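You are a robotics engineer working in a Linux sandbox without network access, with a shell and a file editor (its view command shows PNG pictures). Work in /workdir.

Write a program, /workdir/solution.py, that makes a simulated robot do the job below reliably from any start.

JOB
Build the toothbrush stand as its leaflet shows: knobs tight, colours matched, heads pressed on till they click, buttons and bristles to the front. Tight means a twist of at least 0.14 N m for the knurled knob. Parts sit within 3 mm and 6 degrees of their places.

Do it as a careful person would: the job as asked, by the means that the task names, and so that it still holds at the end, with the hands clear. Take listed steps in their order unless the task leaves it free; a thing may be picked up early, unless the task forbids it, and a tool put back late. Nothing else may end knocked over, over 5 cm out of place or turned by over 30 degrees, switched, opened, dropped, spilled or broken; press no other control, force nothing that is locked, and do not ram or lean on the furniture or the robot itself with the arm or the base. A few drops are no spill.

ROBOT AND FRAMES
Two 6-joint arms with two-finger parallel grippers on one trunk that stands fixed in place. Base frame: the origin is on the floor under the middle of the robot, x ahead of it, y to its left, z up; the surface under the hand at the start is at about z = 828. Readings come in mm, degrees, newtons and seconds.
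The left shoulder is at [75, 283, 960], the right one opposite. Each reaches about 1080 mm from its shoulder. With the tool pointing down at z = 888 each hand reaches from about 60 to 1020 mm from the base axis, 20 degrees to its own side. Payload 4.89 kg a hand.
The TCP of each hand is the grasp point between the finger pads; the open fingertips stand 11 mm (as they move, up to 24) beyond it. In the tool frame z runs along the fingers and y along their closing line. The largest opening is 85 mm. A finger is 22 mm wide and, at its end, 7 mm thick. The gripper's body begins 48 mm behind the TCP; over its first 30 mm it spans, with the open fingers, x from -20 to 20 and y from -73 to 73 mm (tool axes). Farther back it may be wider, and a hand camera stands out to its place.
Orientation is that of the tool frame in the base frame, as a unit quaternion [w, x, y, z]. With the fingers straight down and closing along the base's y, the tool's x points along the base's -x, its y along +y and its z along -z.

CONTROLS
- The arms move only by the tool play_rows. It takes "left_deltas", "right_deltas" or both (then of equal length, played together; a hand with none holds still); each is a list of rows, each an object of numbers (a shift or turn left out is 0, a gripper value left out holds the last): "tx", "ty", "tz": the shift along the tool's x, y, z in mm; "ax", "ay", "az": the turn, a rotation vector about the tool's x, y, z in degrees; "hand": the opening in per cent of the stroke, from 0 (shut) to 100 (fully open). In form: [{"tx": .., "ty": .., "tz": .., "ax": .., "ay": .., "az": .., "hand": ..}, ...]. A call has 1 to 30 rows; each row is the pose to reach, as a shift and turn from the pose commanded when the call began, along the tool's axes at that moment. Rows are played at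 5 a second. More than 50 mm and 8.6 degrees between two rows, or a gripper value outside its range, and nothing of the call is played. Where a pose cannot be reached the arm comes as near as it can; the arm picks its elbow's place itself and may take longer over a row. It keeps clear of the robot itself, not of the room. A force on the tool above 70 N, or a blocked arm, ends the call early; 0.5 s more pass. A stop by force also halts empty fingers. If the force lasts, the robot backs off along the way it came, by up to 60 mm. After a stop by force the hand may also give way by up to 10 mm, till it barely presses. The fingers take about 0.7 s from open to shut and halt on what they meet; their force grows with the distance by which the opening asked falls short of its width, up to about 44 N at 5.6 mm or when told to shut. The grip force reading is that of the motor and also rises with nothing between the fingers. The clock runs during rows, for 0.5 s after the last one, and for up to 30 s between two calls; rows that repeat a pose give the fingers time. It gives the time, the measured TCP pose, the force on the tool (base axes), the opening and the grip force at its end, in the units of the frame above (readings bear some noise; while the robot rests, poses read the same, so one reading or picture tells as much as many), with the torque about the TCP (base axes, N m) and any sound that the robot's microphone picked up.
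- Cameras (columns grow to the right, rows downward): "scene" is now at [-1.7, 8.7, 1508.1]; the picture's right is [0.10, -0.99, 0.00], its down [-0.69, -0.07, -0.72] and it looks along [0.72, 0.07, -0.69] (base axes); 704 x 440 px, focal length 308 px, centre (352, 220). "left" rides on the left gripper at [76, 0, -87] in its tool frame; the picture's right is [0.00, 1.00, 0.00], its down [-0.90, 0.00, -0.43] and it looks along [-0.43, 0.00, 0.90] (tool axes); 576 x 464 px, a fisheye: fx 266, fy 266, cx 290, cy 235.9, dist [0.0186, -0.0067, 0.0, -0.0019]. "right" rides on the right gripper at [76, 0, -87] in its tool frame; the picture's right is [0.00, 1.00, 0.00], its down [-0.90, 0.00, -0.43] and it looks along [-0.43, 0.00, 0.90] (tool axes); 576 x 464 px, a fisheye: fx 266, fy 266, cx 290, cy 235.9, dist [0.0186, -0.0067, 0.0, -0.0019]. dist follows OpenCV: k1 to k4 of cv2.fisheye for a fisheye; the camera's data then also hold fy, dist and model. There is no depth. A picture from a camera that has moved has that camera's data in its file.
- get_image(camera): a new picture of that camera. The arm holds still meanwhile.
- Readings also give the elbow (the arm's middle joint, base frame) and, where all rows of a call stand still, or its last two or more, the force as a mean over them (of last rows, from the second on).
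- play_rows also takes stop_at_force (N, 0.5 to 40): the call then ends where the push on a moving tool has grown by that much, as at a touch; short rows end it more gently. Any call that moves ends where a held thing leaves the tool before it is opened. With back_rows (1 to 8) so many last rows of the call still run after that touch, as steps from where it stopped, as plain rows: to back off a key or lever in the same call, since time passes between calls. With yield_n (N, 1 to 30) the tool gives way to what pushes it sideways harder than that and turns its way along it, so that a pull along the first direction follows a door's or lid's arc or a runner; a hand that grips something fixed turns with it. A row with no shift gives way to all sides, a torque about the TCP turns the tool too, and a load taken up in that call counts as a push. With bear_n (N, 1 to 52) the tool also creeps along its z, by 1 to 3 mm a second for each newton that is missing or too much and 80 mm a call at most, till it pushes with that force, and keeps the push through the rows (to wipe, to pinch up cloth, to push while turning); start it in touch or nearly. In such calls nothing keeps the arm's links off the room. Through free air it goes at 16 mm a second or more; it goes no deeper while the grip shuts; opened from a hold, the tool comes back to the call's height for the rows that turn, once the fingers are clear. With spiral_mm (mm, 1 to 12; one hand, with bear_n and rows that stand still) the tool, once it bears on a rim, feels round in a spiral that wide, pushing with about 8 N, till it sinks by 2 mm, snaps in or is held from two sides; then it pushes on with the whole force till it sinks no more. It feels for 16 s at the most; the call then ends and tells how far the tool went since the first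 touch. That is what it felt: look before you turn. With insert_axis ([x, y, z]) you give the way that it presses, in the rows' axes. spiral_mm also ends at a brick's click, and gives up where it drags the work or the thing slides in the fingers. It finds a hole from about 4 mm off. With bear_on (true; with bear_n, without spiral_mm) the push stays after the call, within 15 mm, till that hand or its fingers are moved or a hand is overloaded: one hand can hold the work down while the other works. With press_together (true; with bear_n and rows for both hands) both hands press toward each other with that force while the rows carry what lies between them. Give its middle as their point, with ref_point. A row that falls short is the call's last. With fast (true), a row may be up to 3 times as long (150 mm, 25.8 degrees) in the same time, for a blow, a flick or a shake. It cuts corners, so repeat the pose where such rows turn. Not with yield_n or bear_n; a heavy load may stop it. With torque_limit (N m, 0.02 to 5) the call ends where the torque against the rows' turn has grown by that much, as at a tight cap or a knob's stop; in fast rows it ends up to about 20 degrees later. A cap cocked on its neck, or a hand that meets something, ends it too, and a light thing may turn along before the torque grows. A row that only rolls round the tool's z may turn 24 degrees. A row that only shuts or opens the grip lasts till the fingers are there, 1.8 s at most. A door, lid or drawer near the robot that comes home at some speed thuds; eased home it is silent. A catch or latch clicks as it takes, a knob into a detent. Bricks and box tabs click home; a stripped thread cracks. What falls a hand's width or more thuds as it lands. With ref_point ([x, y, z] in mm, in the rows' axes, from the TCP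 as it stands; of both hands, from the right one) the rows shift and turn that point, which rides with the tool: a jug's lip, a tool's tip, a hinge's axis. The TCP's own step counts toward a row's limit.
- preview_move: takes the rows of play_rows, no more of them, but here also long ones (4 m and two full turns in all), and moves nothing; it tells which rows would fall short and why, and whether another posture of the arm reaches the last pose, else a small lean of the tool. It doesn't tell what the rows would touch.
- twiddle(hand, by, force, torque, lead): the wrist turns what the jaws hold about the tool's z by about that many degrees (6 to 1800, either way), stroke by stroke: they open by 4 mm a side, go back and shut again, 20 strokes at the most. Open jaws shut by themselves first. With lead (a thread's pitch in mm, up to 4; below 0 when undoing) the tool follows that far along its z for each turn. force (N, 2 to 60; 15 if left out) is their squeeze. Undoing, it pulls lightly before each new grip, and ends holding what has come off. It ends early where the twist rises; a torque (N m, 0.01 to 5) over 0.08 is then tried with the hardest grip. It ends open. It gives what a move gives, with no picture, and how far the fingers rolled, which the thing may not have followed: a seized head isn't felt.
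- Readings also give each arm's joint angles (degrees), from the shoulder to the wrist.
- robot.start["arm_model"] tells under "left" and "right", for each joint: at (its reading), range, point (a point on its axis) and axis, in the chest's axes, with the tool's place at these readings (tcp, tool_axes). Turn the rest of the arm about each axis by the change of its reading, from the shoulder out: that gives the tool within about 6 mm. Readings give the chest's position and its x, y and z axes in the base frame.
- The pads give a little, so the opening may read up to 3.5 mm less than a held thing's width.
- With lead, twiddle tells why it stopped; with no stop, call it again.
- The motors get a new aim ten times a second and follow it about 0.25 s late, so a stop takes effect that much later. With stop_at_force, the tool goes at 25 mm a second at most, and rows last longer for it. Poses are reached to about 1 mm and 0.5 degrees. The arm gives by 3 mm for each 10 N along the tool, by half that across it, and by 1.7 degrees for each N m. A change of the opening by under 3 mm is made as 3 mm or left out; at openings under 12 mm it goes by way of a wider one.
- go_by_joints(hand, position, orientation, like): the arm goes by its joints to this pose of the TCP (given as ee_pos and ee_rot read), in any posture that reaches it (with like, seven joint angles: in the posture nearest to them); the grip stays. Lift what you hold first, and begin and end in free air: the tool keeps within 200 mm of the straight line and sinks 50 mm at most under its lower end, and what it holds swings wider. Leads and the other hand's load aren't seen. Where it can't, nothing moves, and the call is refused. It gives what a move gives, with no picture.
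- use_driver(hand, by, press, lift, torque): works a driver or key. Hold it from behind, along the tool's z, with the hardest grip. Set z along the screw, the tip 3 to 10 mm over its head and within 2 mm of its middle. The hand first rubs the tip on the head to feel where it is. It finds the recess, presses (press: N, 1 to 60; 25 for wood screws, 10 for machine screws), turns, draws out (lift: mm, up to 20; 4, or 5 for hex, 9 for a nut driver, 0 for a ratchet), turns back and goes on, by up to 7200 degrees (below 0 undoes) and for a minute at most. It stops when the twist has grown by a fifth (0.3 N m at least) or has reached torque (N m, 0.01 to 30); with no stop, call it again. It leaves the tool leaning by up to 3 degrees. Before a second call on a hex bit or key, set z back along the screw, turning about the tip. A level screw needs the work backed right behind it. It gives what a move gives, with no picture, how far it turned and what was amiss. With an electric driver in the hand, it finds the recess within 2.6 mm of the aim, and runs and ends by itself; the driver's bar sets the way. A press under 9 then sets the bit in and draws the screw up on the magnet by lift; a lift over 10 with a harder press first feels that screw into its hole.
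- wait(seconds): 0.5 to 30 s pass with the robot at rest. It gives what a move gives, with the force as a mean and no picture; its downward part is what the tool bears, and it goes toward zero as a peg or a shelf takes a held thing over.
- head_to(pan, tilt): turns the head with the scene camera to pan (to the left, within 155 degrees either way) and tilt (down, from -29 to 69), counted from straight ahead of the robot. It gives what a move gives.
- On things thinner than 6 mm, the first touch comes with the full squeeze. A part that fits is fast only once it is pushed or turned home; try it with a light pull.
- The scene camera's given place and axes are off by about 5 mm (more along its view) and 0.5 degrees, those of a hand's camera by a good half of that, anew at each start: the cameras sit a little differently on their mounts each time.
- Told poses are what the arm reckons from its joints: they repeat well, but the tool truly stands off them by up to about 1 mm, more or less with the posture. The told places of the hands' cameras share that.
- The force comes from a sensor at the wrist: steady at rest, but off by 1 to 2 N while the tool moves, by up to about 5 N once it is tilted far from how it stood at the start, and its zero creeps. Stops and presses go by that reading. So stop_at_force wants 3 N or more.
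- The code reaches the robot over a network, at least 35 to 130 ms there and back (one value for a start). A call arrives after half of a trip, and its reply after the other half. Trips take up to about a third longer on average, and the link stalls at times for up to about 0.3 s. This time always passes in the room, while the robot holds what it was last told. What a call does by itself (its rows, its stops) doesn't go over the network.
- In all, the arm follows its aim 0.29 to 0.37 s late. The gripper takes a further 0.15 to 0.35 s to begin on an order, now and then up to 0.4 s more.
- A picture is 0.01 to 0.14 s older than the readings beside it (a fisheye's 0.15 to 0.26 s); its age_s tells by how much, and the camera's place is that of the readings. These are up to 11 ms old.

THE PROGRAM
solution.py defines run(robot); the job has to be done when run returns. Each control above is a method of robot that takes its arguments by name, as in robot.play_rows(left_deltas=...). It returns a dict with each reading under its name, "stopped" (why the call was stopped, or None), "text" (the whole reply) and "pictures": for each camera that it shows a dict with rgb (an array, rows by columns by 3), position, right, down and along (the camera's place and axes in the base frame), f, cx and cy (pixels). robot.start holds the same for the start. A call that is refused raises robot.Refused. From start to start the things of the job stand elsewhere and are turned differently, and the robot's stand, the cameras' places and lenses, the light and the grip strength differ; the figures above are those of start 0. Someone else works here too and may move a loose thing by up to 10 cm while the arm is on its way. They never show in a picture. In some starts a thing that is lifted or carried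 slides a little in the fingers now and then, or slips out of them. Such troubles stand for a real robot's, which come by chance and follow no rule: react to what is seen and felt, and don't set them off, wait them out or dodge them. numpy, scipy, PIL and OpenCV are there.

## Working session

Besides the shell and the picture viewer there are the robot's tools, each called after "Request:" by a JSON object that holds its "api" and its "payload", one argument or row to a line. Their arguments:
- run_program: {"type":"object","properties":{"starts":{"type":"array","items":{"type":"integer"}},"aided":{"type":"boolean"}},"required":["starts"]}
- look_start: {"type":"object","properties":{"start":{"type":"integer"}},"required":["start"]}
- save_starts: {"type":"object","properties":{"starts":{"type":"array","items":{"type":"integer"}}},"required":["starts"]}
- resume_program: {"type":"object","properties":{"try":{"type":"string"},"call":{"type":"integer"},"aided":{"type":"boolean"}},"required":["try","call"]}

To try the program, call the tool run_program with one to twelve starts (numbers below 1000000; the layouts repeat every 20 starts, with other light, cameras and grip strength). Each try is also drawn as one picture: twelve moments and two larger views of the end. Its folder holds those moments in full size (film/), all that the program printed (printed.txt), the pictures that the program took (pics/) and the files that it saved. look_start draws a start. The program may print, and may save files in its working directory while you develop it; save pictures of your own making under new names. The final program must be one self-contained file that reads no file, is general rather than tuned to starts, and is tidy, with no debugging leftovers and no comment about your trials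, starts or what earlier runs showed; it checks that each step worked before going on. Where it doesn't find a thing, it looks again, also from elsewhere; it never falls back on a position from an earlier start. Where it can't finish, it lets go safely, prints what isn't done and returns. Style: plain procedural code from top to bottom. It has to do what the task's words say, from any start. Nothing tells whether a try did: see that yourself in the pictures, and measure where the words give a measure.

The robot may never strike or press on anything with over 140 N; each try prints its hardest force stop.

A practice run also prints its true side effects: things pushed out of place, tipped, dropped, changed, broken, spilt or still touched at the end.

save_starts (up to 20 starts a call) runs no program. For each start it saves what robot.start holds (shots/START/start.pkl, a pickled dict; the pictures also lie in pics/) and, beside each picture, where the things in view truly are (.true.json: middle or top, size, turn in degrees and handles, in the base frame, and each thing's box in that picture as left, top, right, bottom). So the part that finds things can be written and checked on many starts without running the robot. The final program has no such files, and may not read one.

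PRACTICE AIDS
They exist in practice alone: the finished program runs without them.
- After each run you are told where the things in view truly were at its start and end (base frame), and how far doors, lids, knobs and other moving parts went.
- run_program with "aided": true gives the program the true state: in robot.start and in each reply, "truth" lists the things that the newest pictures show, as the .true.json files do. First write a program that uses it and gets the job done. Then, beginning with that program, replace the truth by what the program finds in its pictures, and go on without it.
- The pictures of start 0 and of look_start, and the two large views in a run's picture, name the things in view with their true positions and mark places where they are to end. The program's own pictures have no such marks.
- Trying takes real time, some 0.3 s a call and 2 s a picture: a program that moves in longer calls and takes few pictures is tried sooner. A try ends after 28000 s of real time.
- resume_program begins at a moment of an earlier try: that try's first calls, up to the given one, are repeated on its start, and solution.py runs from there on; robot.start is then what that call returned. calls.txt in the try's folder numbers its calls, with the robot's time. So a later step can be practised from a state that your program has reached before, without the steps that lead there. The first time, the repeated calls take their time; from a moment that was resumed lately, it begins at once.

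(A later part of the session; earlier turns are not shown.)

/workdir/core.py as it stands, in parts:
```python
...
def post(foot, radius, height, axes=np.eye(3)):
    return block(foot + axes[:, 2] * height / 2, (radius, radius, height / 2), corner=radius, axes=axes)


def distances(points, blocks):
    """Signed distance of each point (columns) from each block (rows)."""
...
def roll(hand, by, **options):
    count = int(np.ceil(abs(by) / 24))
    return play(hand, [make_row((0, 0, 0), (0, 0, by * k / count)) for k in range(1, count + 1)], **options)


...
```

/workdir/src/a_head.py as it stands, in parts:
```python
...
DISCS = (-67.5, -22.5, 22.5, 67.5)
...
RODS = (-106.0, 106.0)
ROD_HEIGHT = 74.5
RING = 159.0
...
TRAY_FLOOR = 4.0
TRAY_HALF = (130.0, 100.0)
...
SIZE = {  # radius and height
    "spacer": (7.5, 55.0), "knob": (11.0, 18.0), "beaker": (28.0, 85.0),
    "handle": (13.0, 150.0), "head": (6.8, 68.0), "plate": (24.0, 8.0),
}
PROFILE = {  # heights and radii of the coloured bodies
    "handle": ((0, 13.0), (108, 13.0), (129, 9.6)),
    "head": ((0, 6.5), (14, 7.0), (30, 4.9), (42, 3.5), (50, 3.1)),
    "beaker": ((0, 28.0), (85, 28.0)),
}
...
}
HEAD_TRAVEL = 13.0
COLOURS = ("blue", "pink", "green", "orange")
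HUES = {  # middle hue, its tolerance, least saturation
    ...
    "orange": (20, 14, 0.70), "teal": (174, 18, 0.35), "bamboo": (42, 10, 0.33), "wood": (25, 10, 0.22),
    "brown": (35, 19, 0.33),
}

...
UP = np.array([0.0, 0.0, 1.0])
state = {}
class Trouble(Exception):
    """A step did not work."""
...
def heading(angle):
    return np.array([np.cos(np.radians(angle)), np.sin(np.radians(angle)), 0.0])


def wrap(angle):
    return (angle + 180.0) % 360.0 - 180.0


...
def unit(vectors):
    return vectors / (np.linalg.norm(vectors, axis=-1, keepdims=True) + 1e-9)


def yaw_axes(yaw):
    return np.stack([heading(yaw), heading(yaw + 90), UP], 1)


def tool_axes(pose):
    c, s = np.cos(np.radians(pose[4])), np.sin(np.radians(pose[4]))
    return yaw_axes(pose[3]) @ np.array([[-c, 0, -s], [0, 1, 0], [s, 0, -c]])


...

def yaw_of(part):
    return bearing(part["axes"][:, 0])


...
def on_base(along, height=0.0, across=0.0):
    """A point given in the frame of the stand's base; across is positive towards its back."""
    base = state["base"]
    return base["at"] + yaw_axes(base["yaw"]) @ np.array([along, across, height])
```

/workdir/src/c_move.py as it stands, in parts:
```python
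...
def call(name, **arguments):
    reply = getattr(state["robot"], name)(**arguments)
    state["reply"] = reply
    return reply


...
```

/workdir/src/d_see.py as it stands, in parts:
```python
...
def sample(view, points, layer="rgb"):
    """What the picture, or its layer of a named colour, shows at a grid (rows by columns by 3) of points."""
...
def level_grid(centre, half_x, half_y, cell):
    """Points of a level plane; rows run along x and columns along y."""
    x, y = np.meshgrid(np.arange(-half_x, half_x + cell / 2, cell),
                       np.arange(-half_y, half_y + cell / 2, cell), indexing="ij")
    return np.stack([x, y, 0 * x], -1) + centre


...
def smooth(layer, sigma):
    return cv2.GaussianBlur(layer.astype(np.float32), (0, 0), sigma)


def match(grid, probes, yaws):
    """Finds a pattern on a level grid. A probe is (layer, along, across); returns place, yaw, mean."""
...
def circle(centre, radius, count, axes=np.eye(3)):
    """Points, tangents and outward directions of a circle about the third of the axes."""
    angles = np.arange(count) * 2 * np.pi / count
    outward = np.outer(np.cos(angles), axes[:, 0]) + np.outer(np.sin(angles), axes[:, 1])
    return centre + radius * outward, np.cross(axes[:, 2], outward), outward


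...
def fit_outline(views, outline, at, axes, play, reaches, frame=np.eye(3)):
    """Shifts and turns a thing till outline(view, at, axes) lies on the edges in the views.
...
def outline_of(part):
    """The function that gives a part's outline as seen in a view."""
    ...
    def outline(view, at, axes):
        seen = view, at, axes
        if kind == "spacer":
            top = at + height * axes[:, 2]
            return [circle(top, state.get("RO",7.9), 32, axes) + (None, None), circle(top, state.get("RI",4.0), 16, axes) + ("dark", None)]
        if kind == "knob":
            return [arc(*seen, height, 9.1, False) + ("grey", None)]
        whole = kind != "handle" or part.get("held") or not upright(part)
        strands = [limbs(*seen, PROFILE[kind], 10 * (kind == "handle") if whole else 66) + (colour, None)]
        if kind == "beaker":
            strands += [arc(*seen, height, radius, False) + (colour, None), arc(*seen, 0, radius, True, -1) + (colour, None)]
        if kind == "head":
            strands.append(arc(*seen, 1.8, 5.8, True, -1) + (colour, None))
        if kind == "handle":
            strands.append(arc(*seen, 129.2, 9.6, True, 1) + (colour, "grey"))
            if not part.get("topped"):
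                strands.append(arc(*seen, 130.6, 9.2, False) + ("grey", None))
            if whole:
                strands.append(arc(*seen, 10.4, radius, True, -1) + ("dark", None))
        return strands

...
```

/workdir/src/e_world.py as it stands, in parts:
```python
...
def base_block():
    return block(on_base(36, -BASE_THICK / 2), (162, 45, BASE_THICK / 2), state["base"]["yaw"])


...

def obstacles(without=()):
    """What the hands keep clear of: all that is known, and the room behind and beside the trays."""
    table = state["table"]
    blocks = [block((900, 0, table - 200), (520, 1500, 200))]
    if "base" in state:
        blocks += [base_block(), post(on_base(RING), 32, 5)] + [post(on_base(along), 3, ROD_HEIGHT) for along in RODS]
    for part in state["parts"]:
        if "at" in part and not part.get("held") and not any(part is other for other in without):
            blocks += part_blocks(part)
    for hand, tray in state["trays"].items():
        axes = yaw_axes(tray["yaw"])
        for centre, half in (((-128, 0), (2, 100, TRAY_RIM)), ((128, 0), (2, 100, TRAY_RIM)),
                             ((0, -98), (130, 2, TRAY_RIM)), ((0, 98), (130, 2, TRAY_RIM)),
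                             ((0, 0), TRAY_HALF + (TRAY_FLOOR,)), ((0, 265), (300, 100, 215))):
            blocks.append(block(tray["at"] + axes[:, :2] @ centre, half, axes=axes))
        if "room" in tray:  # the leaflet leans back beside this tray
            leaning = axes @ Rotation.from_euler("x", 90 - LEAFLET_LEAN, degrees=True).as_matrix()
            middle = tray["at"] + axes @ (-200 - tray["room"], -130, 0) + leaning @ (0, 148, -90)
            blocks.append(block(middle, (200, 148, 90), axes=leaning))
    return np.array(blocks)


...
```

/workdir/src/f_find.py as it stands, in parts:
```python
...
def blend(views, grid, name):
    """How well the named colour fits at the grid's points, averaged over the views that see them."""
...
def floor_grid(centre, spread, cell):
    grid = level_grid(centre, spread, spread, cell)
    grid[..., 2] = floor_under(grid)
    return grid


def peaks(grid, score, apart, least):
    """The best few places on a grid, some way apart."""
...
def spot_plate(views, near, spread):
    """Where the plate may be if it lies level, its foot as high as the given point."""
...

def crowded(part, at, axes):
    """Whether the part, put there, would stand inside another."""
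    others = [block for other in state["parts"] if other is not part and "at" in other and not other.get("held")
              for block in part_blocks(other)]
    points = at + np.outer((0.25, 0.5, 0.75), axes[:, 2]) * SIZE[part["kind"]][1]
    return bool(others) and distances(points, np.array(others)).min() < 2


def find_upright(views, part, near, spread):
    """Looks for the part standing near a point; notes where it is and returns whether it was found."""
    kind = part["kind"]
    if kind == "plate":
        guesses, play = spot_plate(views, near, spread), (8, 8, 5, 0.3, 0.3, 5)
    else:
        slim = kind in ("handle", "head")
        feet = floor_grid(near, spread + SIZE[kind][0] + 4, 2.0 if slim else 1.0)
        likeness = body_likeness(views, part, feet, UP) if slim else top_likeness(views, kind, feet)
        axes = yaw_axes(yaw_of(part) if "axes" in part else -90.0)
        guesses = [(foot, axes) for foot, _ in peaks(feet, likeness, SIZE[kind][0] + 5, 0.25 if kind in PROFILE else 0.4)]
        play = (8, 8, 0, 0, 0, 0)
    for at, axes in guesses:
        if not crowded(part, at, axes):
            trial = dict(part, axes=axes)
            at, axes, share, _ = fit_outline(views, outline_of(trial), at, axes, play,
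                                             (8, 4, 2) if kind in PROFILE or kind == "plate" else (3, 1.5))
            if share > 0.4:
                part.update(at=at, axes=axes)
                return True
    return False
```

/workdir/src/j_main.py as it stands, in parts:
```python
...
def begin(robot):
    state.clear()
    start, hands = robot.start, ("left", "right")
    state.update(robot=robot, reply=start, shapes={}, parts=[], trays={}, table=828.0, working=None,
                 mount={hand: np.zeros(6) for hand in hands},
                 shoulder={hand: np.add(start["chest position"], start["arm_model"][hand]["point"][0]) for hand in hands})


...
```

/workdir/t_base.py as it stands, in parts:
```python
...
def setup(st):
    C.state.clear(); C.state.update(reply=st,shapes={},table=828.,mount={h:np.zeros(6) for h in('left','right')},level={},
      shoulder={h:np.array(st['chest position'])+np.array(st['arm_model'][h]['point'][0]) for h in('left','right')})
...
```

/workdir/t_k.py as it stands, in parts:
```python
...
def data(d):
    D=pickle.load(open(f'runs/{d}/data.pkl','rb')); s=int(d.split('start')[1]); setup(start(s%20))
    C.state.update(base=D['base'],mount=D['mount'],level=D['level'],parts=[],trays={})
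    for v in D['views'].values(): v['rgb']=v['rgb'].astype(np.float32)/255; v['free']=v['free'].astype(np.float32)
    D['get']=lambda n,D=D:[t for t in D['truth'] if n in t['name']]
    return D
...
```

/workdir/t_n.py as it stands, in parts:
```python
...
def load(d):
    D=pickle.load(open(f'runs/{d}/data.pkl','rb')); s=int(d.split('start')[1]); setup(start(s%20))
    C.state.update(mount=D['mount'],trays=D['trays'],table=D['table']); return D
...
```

View /workdir/v/a.png

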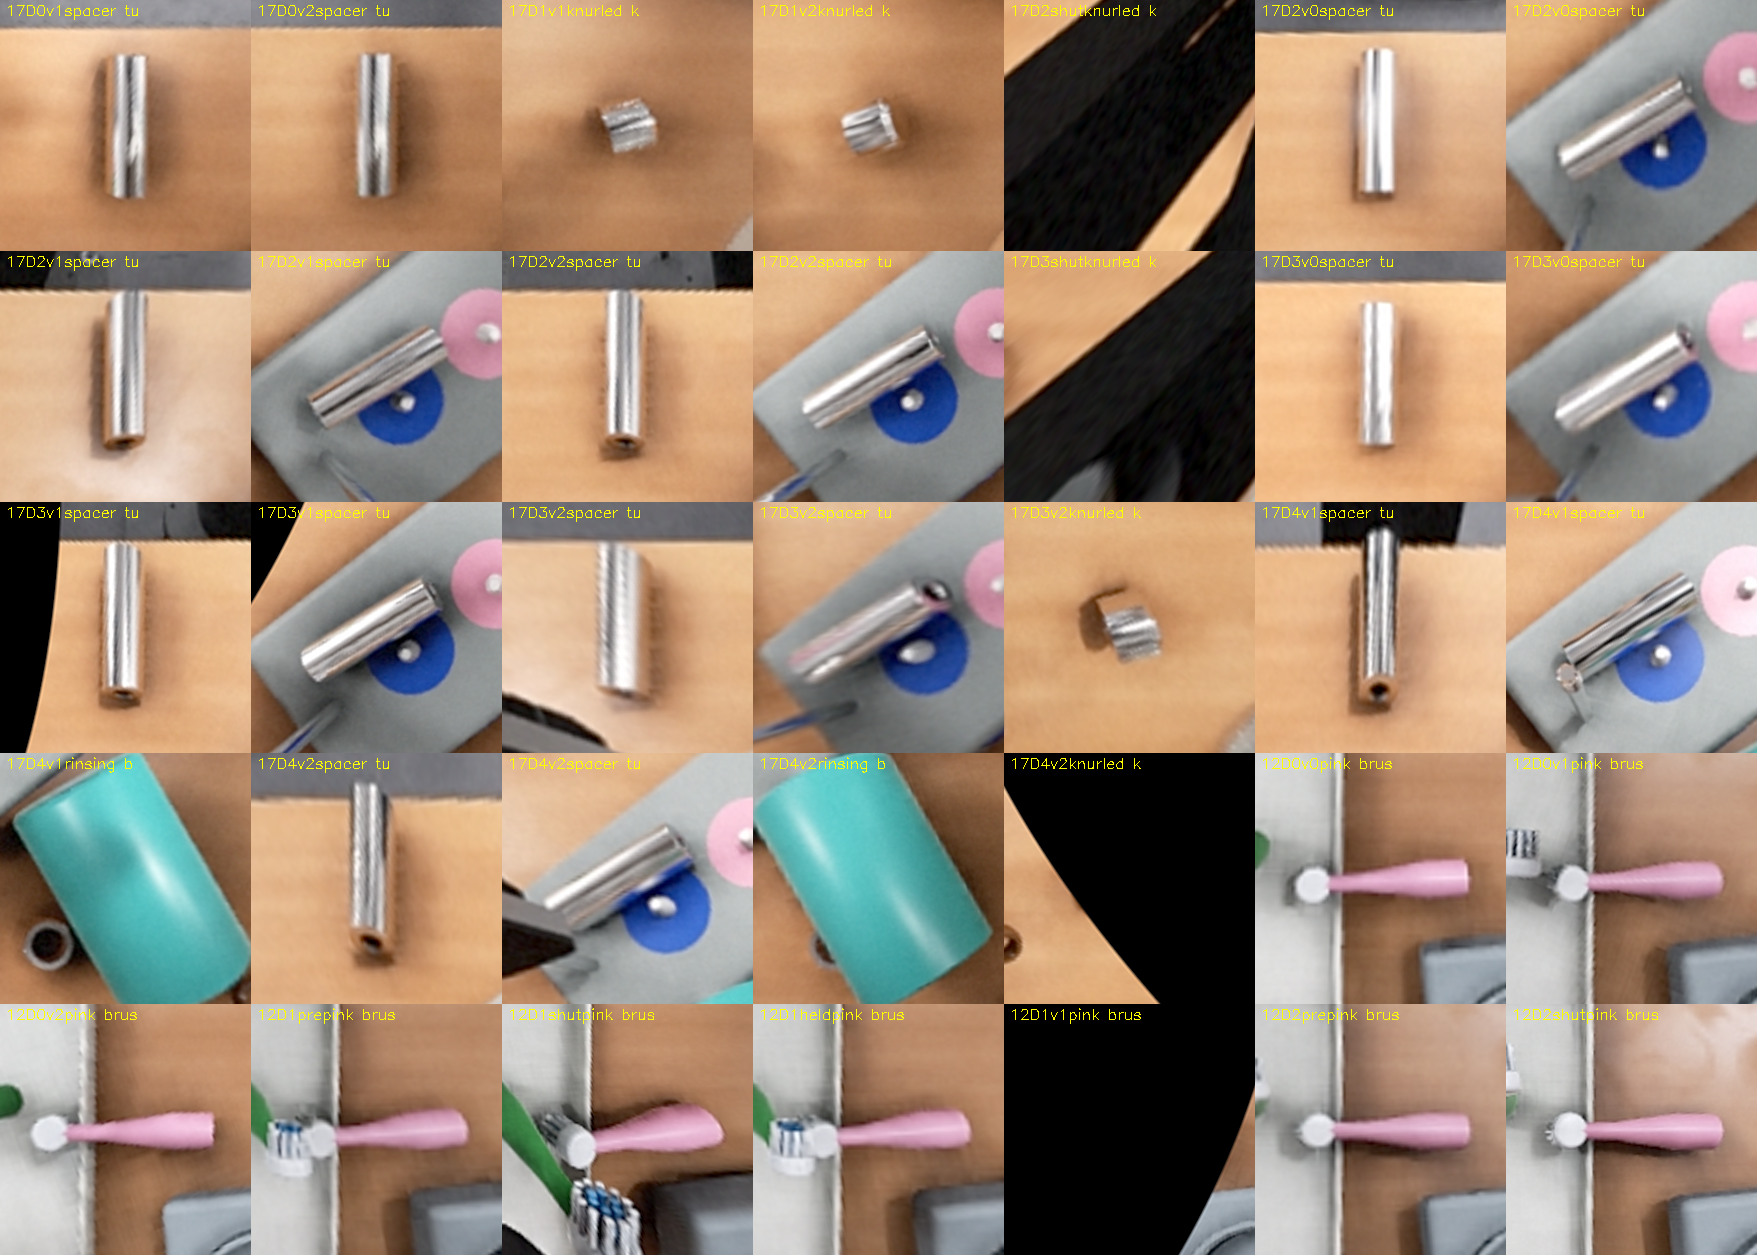

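```bash
cd /workdir; mkdir -p old/src3; cp src/* old/src3/; python3 - <<'E'
def sub(path,*pairs):
    s=open(path).read()
    for a,b in pairs:
        assert s.count(a)==1,(path,a,s.count(a))
        s=s.replace(a,b)
    open(path,'w').write(s)
sub('src/a_head.py',
('''HEAD_TRAVEL = 13.0
''','''FALLEN_GRASPS = {"spacer": (42, 30), "knob": (17, 9), "handle": (103, 80, 55), "head": (19,), "beaker": (68, 45)}
HEAD_TRAVEL = 13.0
'''),
('''    "brown": (35, 19, 0.33),
''','''    "brown": (35, 19, 0.33), "bristle": (200, 13, 0.35),
'''),
('''def tool_axes(pose):''','''def lying_axes(direction):
    return np.stack([heading(direction + 90), UP, heading(direction)], 1)


def tool_axes(pose):'''),
('''def yaw_of(part):''','''def middle_of(part):
    return part["at"] + part["axes"][:, 2] * SIZE[part["kind"]][1] / 2


def turn_over(part):
    part.update(at=2 * middle_of(part) - part["at"], axes=part["axes"] * (1, -1, -1))


def yaw_of(part):'''))
sub('src/c_move.py',
('''    reply = getattr(state["robot"], name)(**arguments)
    state["reply"] = reply
    return reply
''','''    try:
        state["reply"] = getattr(state["robot"], name)(**arguments)
    except state["robot"].Refused as refusal:
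        raise Trouble("the robot refused: %s" % refusal)
    return state["reply"]
'''))
sub('src/d_see.py',
('''circle(top, state.get("RO",7.9), 32, axes) + (None, None), circle(top, state.get("RI",4.0), 16, axes)''','''circle(top, 7.8, 32, axes) + (None, None), circle(top, 4.0, 16, axes)'''),
('''height, 9.1, False)''','''height, 9.0, False)'''))
sub('src/e_world.py',
('''        blocks += [base_block(), post(on_base(RING), 32, 5)] + [post(on_base(along), 3, ROD_HEIGHT) for along in RODS]
''','''        blocks += [base_block(), post(on_base(RING), 32, 5)] + [post(on_base(along), 3, ROD_HEIGHT) for along in RODS]
        blocks += [post(on_base(along), 3, 9) for along in DISCS] + state["holders"]
'''),
('''                             ((0, 0), TRAY_HALF + (TRAY_FLOOR,)), ((0, 265), (300, 100, 215))):
''','''                             ((0, 0), TRAY_HALF + (TRAY_FLOOR,)), ((0, 330), (320, 100, 215)), BEHIND_TRAY[hand]):
'''),
('''def obstacles(without=()):''','''BEHIND_TRAY = {"left": ((-65, 265), (235, 100, 215)), "right": ((110, 190), (190, 50, 90))}


def obstacles(without=()):'''))
sub('src/f_find.py',
('''def crowded(part, at, axes):
    """Whether the part, put there, would stand inside another."""
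''','''def ruled_out(part, at, axes):
    """Whether the part, put there, would be inside another or where the fingers have found nothing."""
'''),
('''    return bool(others) and distances(points, np.array(others)).min() < 2
''','''    return ((bool(others) and distances(points, np.array(others)).min() < 1)
            or any(np.linalg.norm(points[1] - miss) < 8 for miss in part.get("missed", ())[1:]))
'''),
('''        guesses, play = spot_plate(views, near, spread), (8, 8, 5, 0.3, 0.3, 5)
''','''        guesses = spot_plate(views, near, spread)
        play = (8, 8, 15, 8, 8, 5) if part.get("fallen") and len(views) > 1 else (8, 8, 5, 0.3, 0.3, 5)
'''),
("if not crowded(part, at, axes):","if not ruled_out(part, at, axes):"))
open('src/f_find.py','a').write('''

def streak_likeness(views, kind, middles, direction):
    """How well the streaky shine of a spacer or knob that lies that way fits the views at each point."""
    length, half = SIZE[kind][1], {"spacer": 5.0, "knob": 7.5}[kind]
    offsets = level_grid(np.zeros(3), length // 2 + 14, length // 2 + 14, 1.0) @ yaw_axes(direction)
    along, across = np.abs(offsets[..., 0]), np.abs(offsets[..., 1])
    zones = [(along < length / 2 - 1) & (across < half) & (side * offsets[..., 1] >= 0) & (end * offsets[..., 0] >= 0)
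             for side in (-1, 1) for end in (-1, 1)]
    zones.append((np.abs(along - length / 2 - 9) < 4) & (across < half))
    zones.append((along < length / 2) & (np.abs(across - half - 9) < 2))
    total, seen = 0.0, 0.3
    for view, (slope_x, slope_y, grey, free) in zip(views, middles):
        c, s, _ = heading(direction)
        streaks = np.minimum(np.abs(slope_y * c - slope_x * s), 0.12) - 1.5 * np.minimum(np.abs(slope_x * c + slope_y * s), 0.12)
        total, seen = total + streaks * grey * free / 0.12, seen + free
    means = [cv2.filter2D((total / seen).astype(np.float32), -1, (zone / zone.sum()).astype(np.float32)) for zone in zones]
    return np.min(means[:4], 0) - np.maximum(np.max(means[4:], 0), 0)


def spot_lying(views, part, near, spread):
    """Where the part may lie on its side: its middle and the way its axis points."""
    kind = part["kind"]
    radius, length = SIZE[kind]
    grid = floor_grid(near, spread + length / 2, 2.0 if kind in PROFILE else 1.0) + UP * radius
    if kind not in PROFILE:
        layers = []
        for view in views:
            slopes = np.gradient(smooth(np.sqrt(np.clip(sample(view, grid).mean(2), 0, 1)), 0.6))
            layers.append((*slopes, sample(view, grid, "grey"), sample(view, grid, "free")))
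        directions = np.arange(0, 180, 6 if kind == "spacer" else 10)
        scores = np.array([streak_likeness(views, kind, layers, direction) for direction in directions])
        ways = directions[scores.argmax(0)].ravel()
        return [(at, ways[np.linalg.norm(grid - at, axis=2).argmin()], score)
                for at, score in peaks(grid, scores.max(0), length, 0.06)]
    heights, radii = np.array(PROFILE[kind]).T
    inside = blend(views, grid, part.get("colour", "teal"))
    outside = 1 - inside
    probes = [(outside, height - length / 2, across) for height in (-7, heights[-1] + 12) for across in (-3, 0, 3)]
    for height in np.linspace(4, heights[-1] - 4, 7):
        for side in (-1, 1):
            radius = np.interp(height, heights, radii)
            probes += [(inside, height - length / 2, side * 0.5 * radius), (outside, height - length / 2, side * (radius + 5))]
    found = []
    for _ in range(3):
        at, direction, score = match(grid, probes, range(0, 360, 6))
        if score < 0.68:
            break
        found.append((at, direction, score))
        inside[np.linalg.norm((grid - at)[..., :2], axis=2) < length / 2] = 0
    return found


def find_lying(views, part, near, spread):
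    """Looks for the part lying near a point; notes where it is and returns whether it was found."""
    kind = part["kind"]
    length = SIZE[kind][1]
    for middle, direction, _ in spot_lying(views, part, near, spread):
        axes = lying_axes(direction)
        fits = [(middle - axes[:, 2] * length / 2, axes, 1.0, 0)]
        if kind in PROFILE:
            other_end = fits[0][0] + axes[:, 2] * (PROFILE[kind][-1][0] + 2), lying_axes(direction + 180)
            fits = [fit_outline(views, outline_of(dict(part, axes=axes)), *guess, (8, 8, 6, 10, 10, 10), (8, 5, 3, 1.5))
                    for guess in (fits[0][:2], other_end)]
        at, axes, share, _ = max(fits, key=lambda fit: fit[3])
        if share > 0.45 and not ruled_out(part, at, axes):
            part.update(at=at, axes=axes)
            return True
    return False


def end_darkness(views, part, height):
    """How dark the middle of one end of a part looks, from 0 to 1; None if no view shows that end."""
    outward = part["axes"][:, 2] * (1 if height else -1)
    centre = part["at"] + height * part["axes"][:, 2]
    points = circle(centre, 0.15 * SIZE[part["kind"]][0], 8, part["axes"])[0][None]
    around = circle(centre, 0.65 * SIZE[part["kind"]][0], 16, part["axes"])[0][None]
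    if part["kind"] == "beaker":
        around = circle(middle_of(part), SIZE["beaker"][0], 16, part["axes"])[0][None]
    shares = [sample(view, points).mean() / (np.median(sample(view, around).mean(2)) + 0.02) for view in views
              if unit(view["place"] - centre) @ outward > 0.3 and sample(view, points, "free").min() > 0.5]
    return 1 - min(np.median(shares), 1) if shares else None


def facing(views, part):
    """The yaw of an upright handle or head, told by its button's label or its bristles; None if unseen."""
    handle = part["kind"] == "handle"
    ways = np.array([heading(angle) for angle in range(0, 360, 2)])
    heights = np.array([70, 75, 80, 97] if handle else [60, 61.5, 63])
    grid = part["at"] + heights[:, None, None] * UP + ways * (13.2 if handle else 10.0)
    total, seen = 0.0, 0.2
    for view in views:
        weight = sample(view, grid, "free") * np.clip(4 * (unit(view["place"] - grid) * ways).sum(2) - 0.6, 0, 1)
        mark = sample(view, grid, "grey") * (1 - sample(view, grid, part["colour"])) if handle else sample(view, grid, "bristle")
        total, seen = total + (mark * weight).sum(0), seen + weight.sum(0)
    share = total / seen
    score = np.mean([np.roll(share, step) for step in range(-9, 10)], 0) - np.mean(
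        [np.roll(share, side * step) for step in range(14, 24) for side in (-1, 1)], 0)
    if score.max() < 0.25:
        return None
    steps = score.argmax() + np.arange(-15, 16)
    weights = np.maximum(share[steps % 180] - 0.25 * score.max(), 0)
    return wrap(2 * (weights @ steps) / weights.sum() + 90)
''')
sub('src/j_main.py',('parts=[], trays={}','parts=[], trays={}, holders=[]'))
sub('t_base.py',('level={},','level={},holders=[],'))
E
./build.sh dev.txt
cat > t_ly.py <<'E'
import t_k, time
from t_n import *
ims=[]
for d,groups in (('010_start17',('D0v','D1v','D2v','D3v','D4v')),('010_start12',('D0v','D1v','D2v')),('009_start12',('H0',))):
    D=t_k.data(d); C.state['trays']={}
    for g in groups:
        V=[v for n,v in D['views'].items() if n.startswith(g)]
        if g=='H0': V=[D['views'][n] for n in('H0over','H1over','H2done')][1:]+[D['views']['H2over']]
        near=np.mean([v['tool'][0] for v in V],0); near[2]=846
        for t in V[-1]['truth']:
            if t['tilt']<60 or t['centre'][2]<800: continue
            kind=[q for q in('handle','head','beaker','spacer','knob') if q in t['name']][0]; c=np.array(t['centre'])
            if np.linalg.norm((c-near)[:2])>190: continue
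            p=dict(kind=kind); 
            if kind in('handle','head'): p['colour']=t['name'].split()[0]
            t0=time.time(); S=C.spot_lying(V,p,near,140); t1=time.time()-t0
            F=[]; f=C.fit_outline
            def gg(*a,**k): r=f(*a,**k); F.append(np.round(r[2:],2).tolist()); return r
            C.fit_outline=gg; ok=C.find_lying(V,p,near,140); C.fit_outline=f
            print(d,g,t['name'],t['tilt'],[((a-c).round().tolist(),int(w),round(float(s),2)) for a,w,s in S],f'{t1:.1f}s',F, ok and ((C.middle_of(p)-c).round(1),p['axes'][:,2].round(2),[C.end_darkness(V,p,h) for h in(0,C.SIZE[kind][1])]))
E
python3 t_ly.py
cat > t_fc.py <<'E'
from t_n import *
for d in ('011_start0','011_start4','011_start12','011_start17'):
    D=load(d)
    for ns in ((9,10,11),)+(((70,73),(73,),(62,58)) if d.endswith('t4') else ()):
        V=[view(D,n) for n in ns]; o=[]
        for t in V[-1]['truth']:
            kind=[q for q in('handle','head') if q in t['name']]
            if not kind: continue
            p=dict(kind=kind[0],colour=t['name'].split()[0],at=np.array(t['centre'])-[0,0,C.SIZE[kind[0]][1]/2],axes=np.eye(3))
            if p['at'][2]<840: C.state['parts']=[]; C.find_upright(V,p,p['at'],20)
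            y=C.facing(V,p); o.append(f"{t['name'][0]}{kind[0][1]} "+('None' if y is None else f"{C.wrap(y-t['yaw']):.1f}"))
        print(d,ns,sorted(o,key=lambda s:s[1]))
E
python3 t_fc.py
```

```text
010_start17 D0v spacer tube 90 [([-0.0, -0.0, 0.0], 0, 0.32), ([-0.0, 145.0, 23.0], 144, 0.1), ([40.0, 192.0, 23.0], 138, 0.1), ([-95.0, 188.0, 0.0], 108, 0.07)] 1.6s [] (array([-0.3, -0.2,  0.5]), array([1., 0., 0.]), [None, None])
010_start17 D1v knurled knob 86 [] 1.1s [] False
010_start17 D2v spacer tube 90 [([4.0, -169.0, 0.0], 96, 0.3), ([148.0, -21.0, 23.0], 120, 0.29), ([-10.0, -2.0, 0.0], 0, 0.17), ([158.0, -114.0, 0.0], 6, 0.11)] 1.5s [] (array([   3.6, -169.2,    0.5]), array([-0.1 ,  0.99,  0.  ]), [None, np.float32(0.61956143)])
010_start17 D2v spacer tube 90 [([-144.0, -152.0, -22.0], 96, 0.3), ([-0.0, -4.0, 1.0], 120, 0.29), ([-158.0, 15.0, -22.0], 0, 0.17), ([10.0, -97.0, -22.0], 6, 0.11)] 1.5s [] (array([-144.4, -152.2,  -21.5]), array([-0.1 ,  0.99,  0.  ]), [None, np.float32(0.61956143)])
010_start17 D3v spacer tube 90 [([146.0, -21.0, 23.0], 120, 0.31), ([-6.0, -4.0, 0.0], 0, 0.26), ([127.0, 106.0, 23.0], 120, 0.09), ([43.0, 191.0, 23.0], 126, 0.08)] 1.3s [] (array([146.3, -21.4,  23. ]), array([-0.5 ,  0.87,  0.  ]), [None, np.float32(0.24279368)])
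010_start17 D3v spacer tube 90 [([-2.0, -4.0, 1.0], 120, 0.31), ([-154.0, 13.0, -22.0], 0, 0.26), ([-21.0, 123.0, 1.0], 120, 0.09), ([-105.0, 208.0, 1.0], 126, 0.08)] 1.2s [] (array([-1.7, -4.4,  1. ]), array([-0.5 ,  0.87,  0.  ]), [None, np.float32(0.24279368)])
010_start17 D4v spacer tube 90 [([-2.0, -1.0, 1.0], 126, 0.22), ([-128.0, 156.0, 1.0], 0, 0.09), ([-129.0, 215.0, 1.0], 168, 0.07)] 1.5s [] (array([-2.3, -1.1,  1. ]), array([-0.59,  0.81,  0.  ]), [None, np.float32(0.36868745)])
010_start17 D4v rinsing beaker 90 [([1.0, 1.0, 0.0], 210, 0.86)] 0.2s [[0.83, 161.0], [0.62, 109.0]] (array([-0.5,  0. ,  0.5]), array([-0.86, -0.5 , -0.  ]), [None, None])
010_start12 D0v pink brush head 78 [([2.0, 0.0, -5.0], 276, 0.94), ([104.0, -60.0, -5.0], 186, 0.7)] 0.2s [[0.98, 171.0], [0.35, 61.0]] (array([ 0.8,  2.6, -0.1]), array([ 0.02, -0.99,  0.12]), [None, 0])
010_start12 D2v pink brush head 78 [([2.0, 1.0, -4.0], 276, 0.93), ([46.0, 17.0, -4.0], 324, 0.71)] 0.2s [[0.95, 163.0], [0.36, 62.0]] (array([0.3, 2.7, 2.8]), array([ 0.01, -0.99,  0.17]), [None, None])
009_start12 H0 pink brush handle 90 [([-6.0, 13.0, 0.0], 102, 0.84)] 0.2s [[0.32, 72.0], [0.54, 124.0]] (array([ 1. , -9.7, -4.8]), array([ 0.15, -0.99, -0.04]), [None, None])
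011_start0 (9, 10, 11) ['ba 1.0', 'pa 0.0', 'ga 0.4', 'oa 0.6', 'be 0.2', 'pe 3.8', 'ge -2.4', 'oe 1.5']
011_start4 (9, 10, 11) ['ba -0.5', 'pa -0.7', 'ga -0.3', 'oa -0.1', 'be -1.9', 'pe None', 'ge -4.9', 'oe None']
011_start4 (70, 73) ['ba 16.4', 'pa 8.1', 'ga 4.7', 'oa 5.6', 'be None', 'pe None', 'ge 10.2', 'oe None']
011_start4 (73,) ['ba 19.0', 'pa 8.5', 'ga 5.6', 'oa 6.4', 'be None', 'pe None', 'ge None', 'oe None']
011_start4 (62, 58) ['ba 3.9', 'pa 124.9', 'ga -2.6', 'oa 2.3', 'be None', 'pe None', 'ge None', 'oe None']
011_start12 (9, 10, 11) ['ba 0.8', 'pa -0.2', 'ga 0.7', 'oa 0.2', 'be -2.2', 'pe 3.1', 'ge -1.8', 'oe 0.3']
011_start17 (9, 10, 11) ['ba 0.4', 'pa -1.0', 'ga 0.4', 'oa 1.0', 'be 0.6', 'pe 3.7', 'ge -1.5', 'oe -0.2']
```

```bash
cd /workdir && ls && wc -l src/* && cat src/a_head.py
```

```text
__pycache__
build.sh
core.py
dev_cal.py
dev_col.py
dev_geo.py
dev_reach.py
dev_truth.py
dev_truth2.py
devlib.py
explib.py
old
pics
runs
shots
solution.py
src
start0
t_base.py
t_cal.py
t_cl.py
t_d.py
t_data.py
t_det.py
t_fc.py
t_find.py
t_fit.py
t_fit2.py
t_h.py
t_h2.py
t_h3.py
t_h4.py
t_h5.py
t_k.py
t_kn.py
t_leaf.py
t_ly.py
t_m.py
t_m2.py
t_m3.py
t_n.py
t_plan.py
t_prof.py
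t_rad.py
t_reg.py
t_sp.py
t_tray.py
t_wb.py
v
  126 src/a_head.py
   91 src/b_arm.py
  141 src/c_move.py
  308 src/d_see.py
   59 src/dev.txt
  107 src/e_world.py
  229 src/f_find.py
  114 src/g_survey.py
  121 src/h_plan.py
  267 src/i_handle.py
   34 src/j_main.py
    1 src/known.txt
   30 src/z_data.py
    1 src/z_none.py
  129 src/z_phys.py
 1758 total
"""Builds the toothbrush stand: spacers, rack plate, knobs, handles, heads, beaker.

Lengths are in mm, angles in degrees, forces in N. A pose is [x, y, z, yaw, tilt]: the tool
points down, is tilted about its closing line (towards its camera's side) and then yawed.
"""
import itertools

import cv2
import numpy as np
from scipy.optimize import least_squares
from scipy.spatial.transform import Rotation

# The kit. Places on the base run along it from the middle of its four discs.
BASE_THICK = 22.5
DISCS = (-67.5, -22.5, 22.5, 67.5)
DISC_RADIUS = 18.5
RODS = (-106.0, 106.0)
ROD_HEIGHT = 74.5
RING = 159.0
PLATE_HOLE = 14.2
TRAY_FLOOR = 4.0
TRAY_HALF = (130.0, 100.0)
TRAY_RIM = 18.0
LEAFLET_LEAN = 33.0
SIZE = {  # radius and height
    "spacer": (7.5, 55.0), "knob": (11.0, 18.0), "beaker": (28.0, 85.0),
    "handle": (13.0, 150.0), "head": (6.8, 68.0), "plate": (24.0, 8.0),
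}
PROFILE = {  # heights and radii of the coloured bodies
    "handle": ((0, 13.0), (108, 13.0), (129, 9.6)),
    "head": ((0, 6.5), (14, 7.0), (30, 4.9), (42, 3.5), (50, 3.1)),
    "beaker": ((0, 28.0), (85, 28.0)),
}
SEAT = {  # how high a part's foot ends above the base, and how far above that it meets its rod, hole or ring
    "spacer": (0.0, 74.5), "plate": (55.0, 19.5), "knob": (68.5, 6.0),
    "handle": (0.0, 63.0), "head": (143.0, 7.0), "beaker": (0.0, 5.0),
}
GRASP = {  # the height at which a part is taken, how far beyond the TCP that lies, and its width there
    "spacer": (42.0, 5.0, 16.0), "plate": (10.0, 12.5, 48.0), "knob": (12.0, 15.0, 22.0),
    "handle": (103.0, 5.0, 26.0), "head": (55.0, 1.0, 13.0), "beaker": (68.0, 5.0, 56.0),
}
FALLEN_GRASPS = {"spacer": (42, 30), "knob": (17, 9), "handle": (103, 80, 55), "head": (19,), "beaker": (68, 45)}
HEAD_TRAVEL = 13.0
COLOURS = ("blue", "pink", "green", "orange")
HUES = {  # middle hue, its tolerance, least saturation
    "blue": (225, 25, 0.40), "pink": (340, 24, 0.16), "green": (112, 40, 0.28),
    "orange": (20, 14, 0.70), "teal": (174, 18, 0.35), "bamboo": (42, 10, 0.33), "wood": (25, 10, 0.22),
    "brown": (35, 19, 0.33), "bristle": (200, 13, 0.35),
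}

# The robot.
UPPER_ARM, FOREARM, ARM_OFFSET, WRIST, TOOL = 425.0, 392.2, 134.0, 100.0, 242.0
STROKE = 85.0
UP = np.array([0.0, 0.0, 1.0])

state = {}


class Trouble(Exception):
    """A step did not work."""


# ---------------------------------------------------------------- geometry

def heading(angle):
    return np.array([np.cos(np.radians(angle)), np.sin(np.radians(angle)), 0.0])


def wrap(angle):
    return (angle + 180.0) % 360.0 - 180.0


def bearing(vector):
    return np.degrees(np.arctan2(vector[1], vector[0]))


def unit(vectors):
    return vectors / (np.linalg.norm(vectors, axis=-1, keepdims=True) + 1e-9)


def yaw_axes(yaw):
    return np.stack([heading(yaw), heading(yaw + 90), UP], 1)


def lying_axes(direction):
    return np.stack([heading(direction + 90), UP, heading(direction)], 1)


def tool_axes(pose):
    c, s = np.cos(np.radians(pose[4])), np.sin(np.radians(pose[4]))
    return yaw_axes(pose[3]) @ np.array([[-c, 0, -s], [0, 1, 0], [s, 0, -c]])


def make_pose(point, yaw, tilt=0.0):
    return np.array([point[0], point[1], point[2], yaw, tilt], float)


def raised(pose, height):
    return pose + np.array([0, 0, height, 0, 0])


def upright(part):
    return part["axes"][2, 2] > 0.95


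def middle_of(part):
    return part["at"] + part["axes"][:, 2] * SIZE[part["kind"]][1] / 2


def turn_over(part):
    part.update(at=2 * middle_of(part) - part["at"], axes=part["axes"] * (1, -1, -1))


def yaw_of(part):
    return bearing(part["axes"][:, 0])


def name_of(part):
    return " ".join(filter(None, (part.get("colour"), part["kind"])))


def on_base(along, height=0.0, across=0.0):
    """A point given in the frame of the stand's base; across is positive towards its back."""
    base = state["base"]
    return base["at"] + yaw_axes(base["yaw"]) @ np.array([along, across, height])
```

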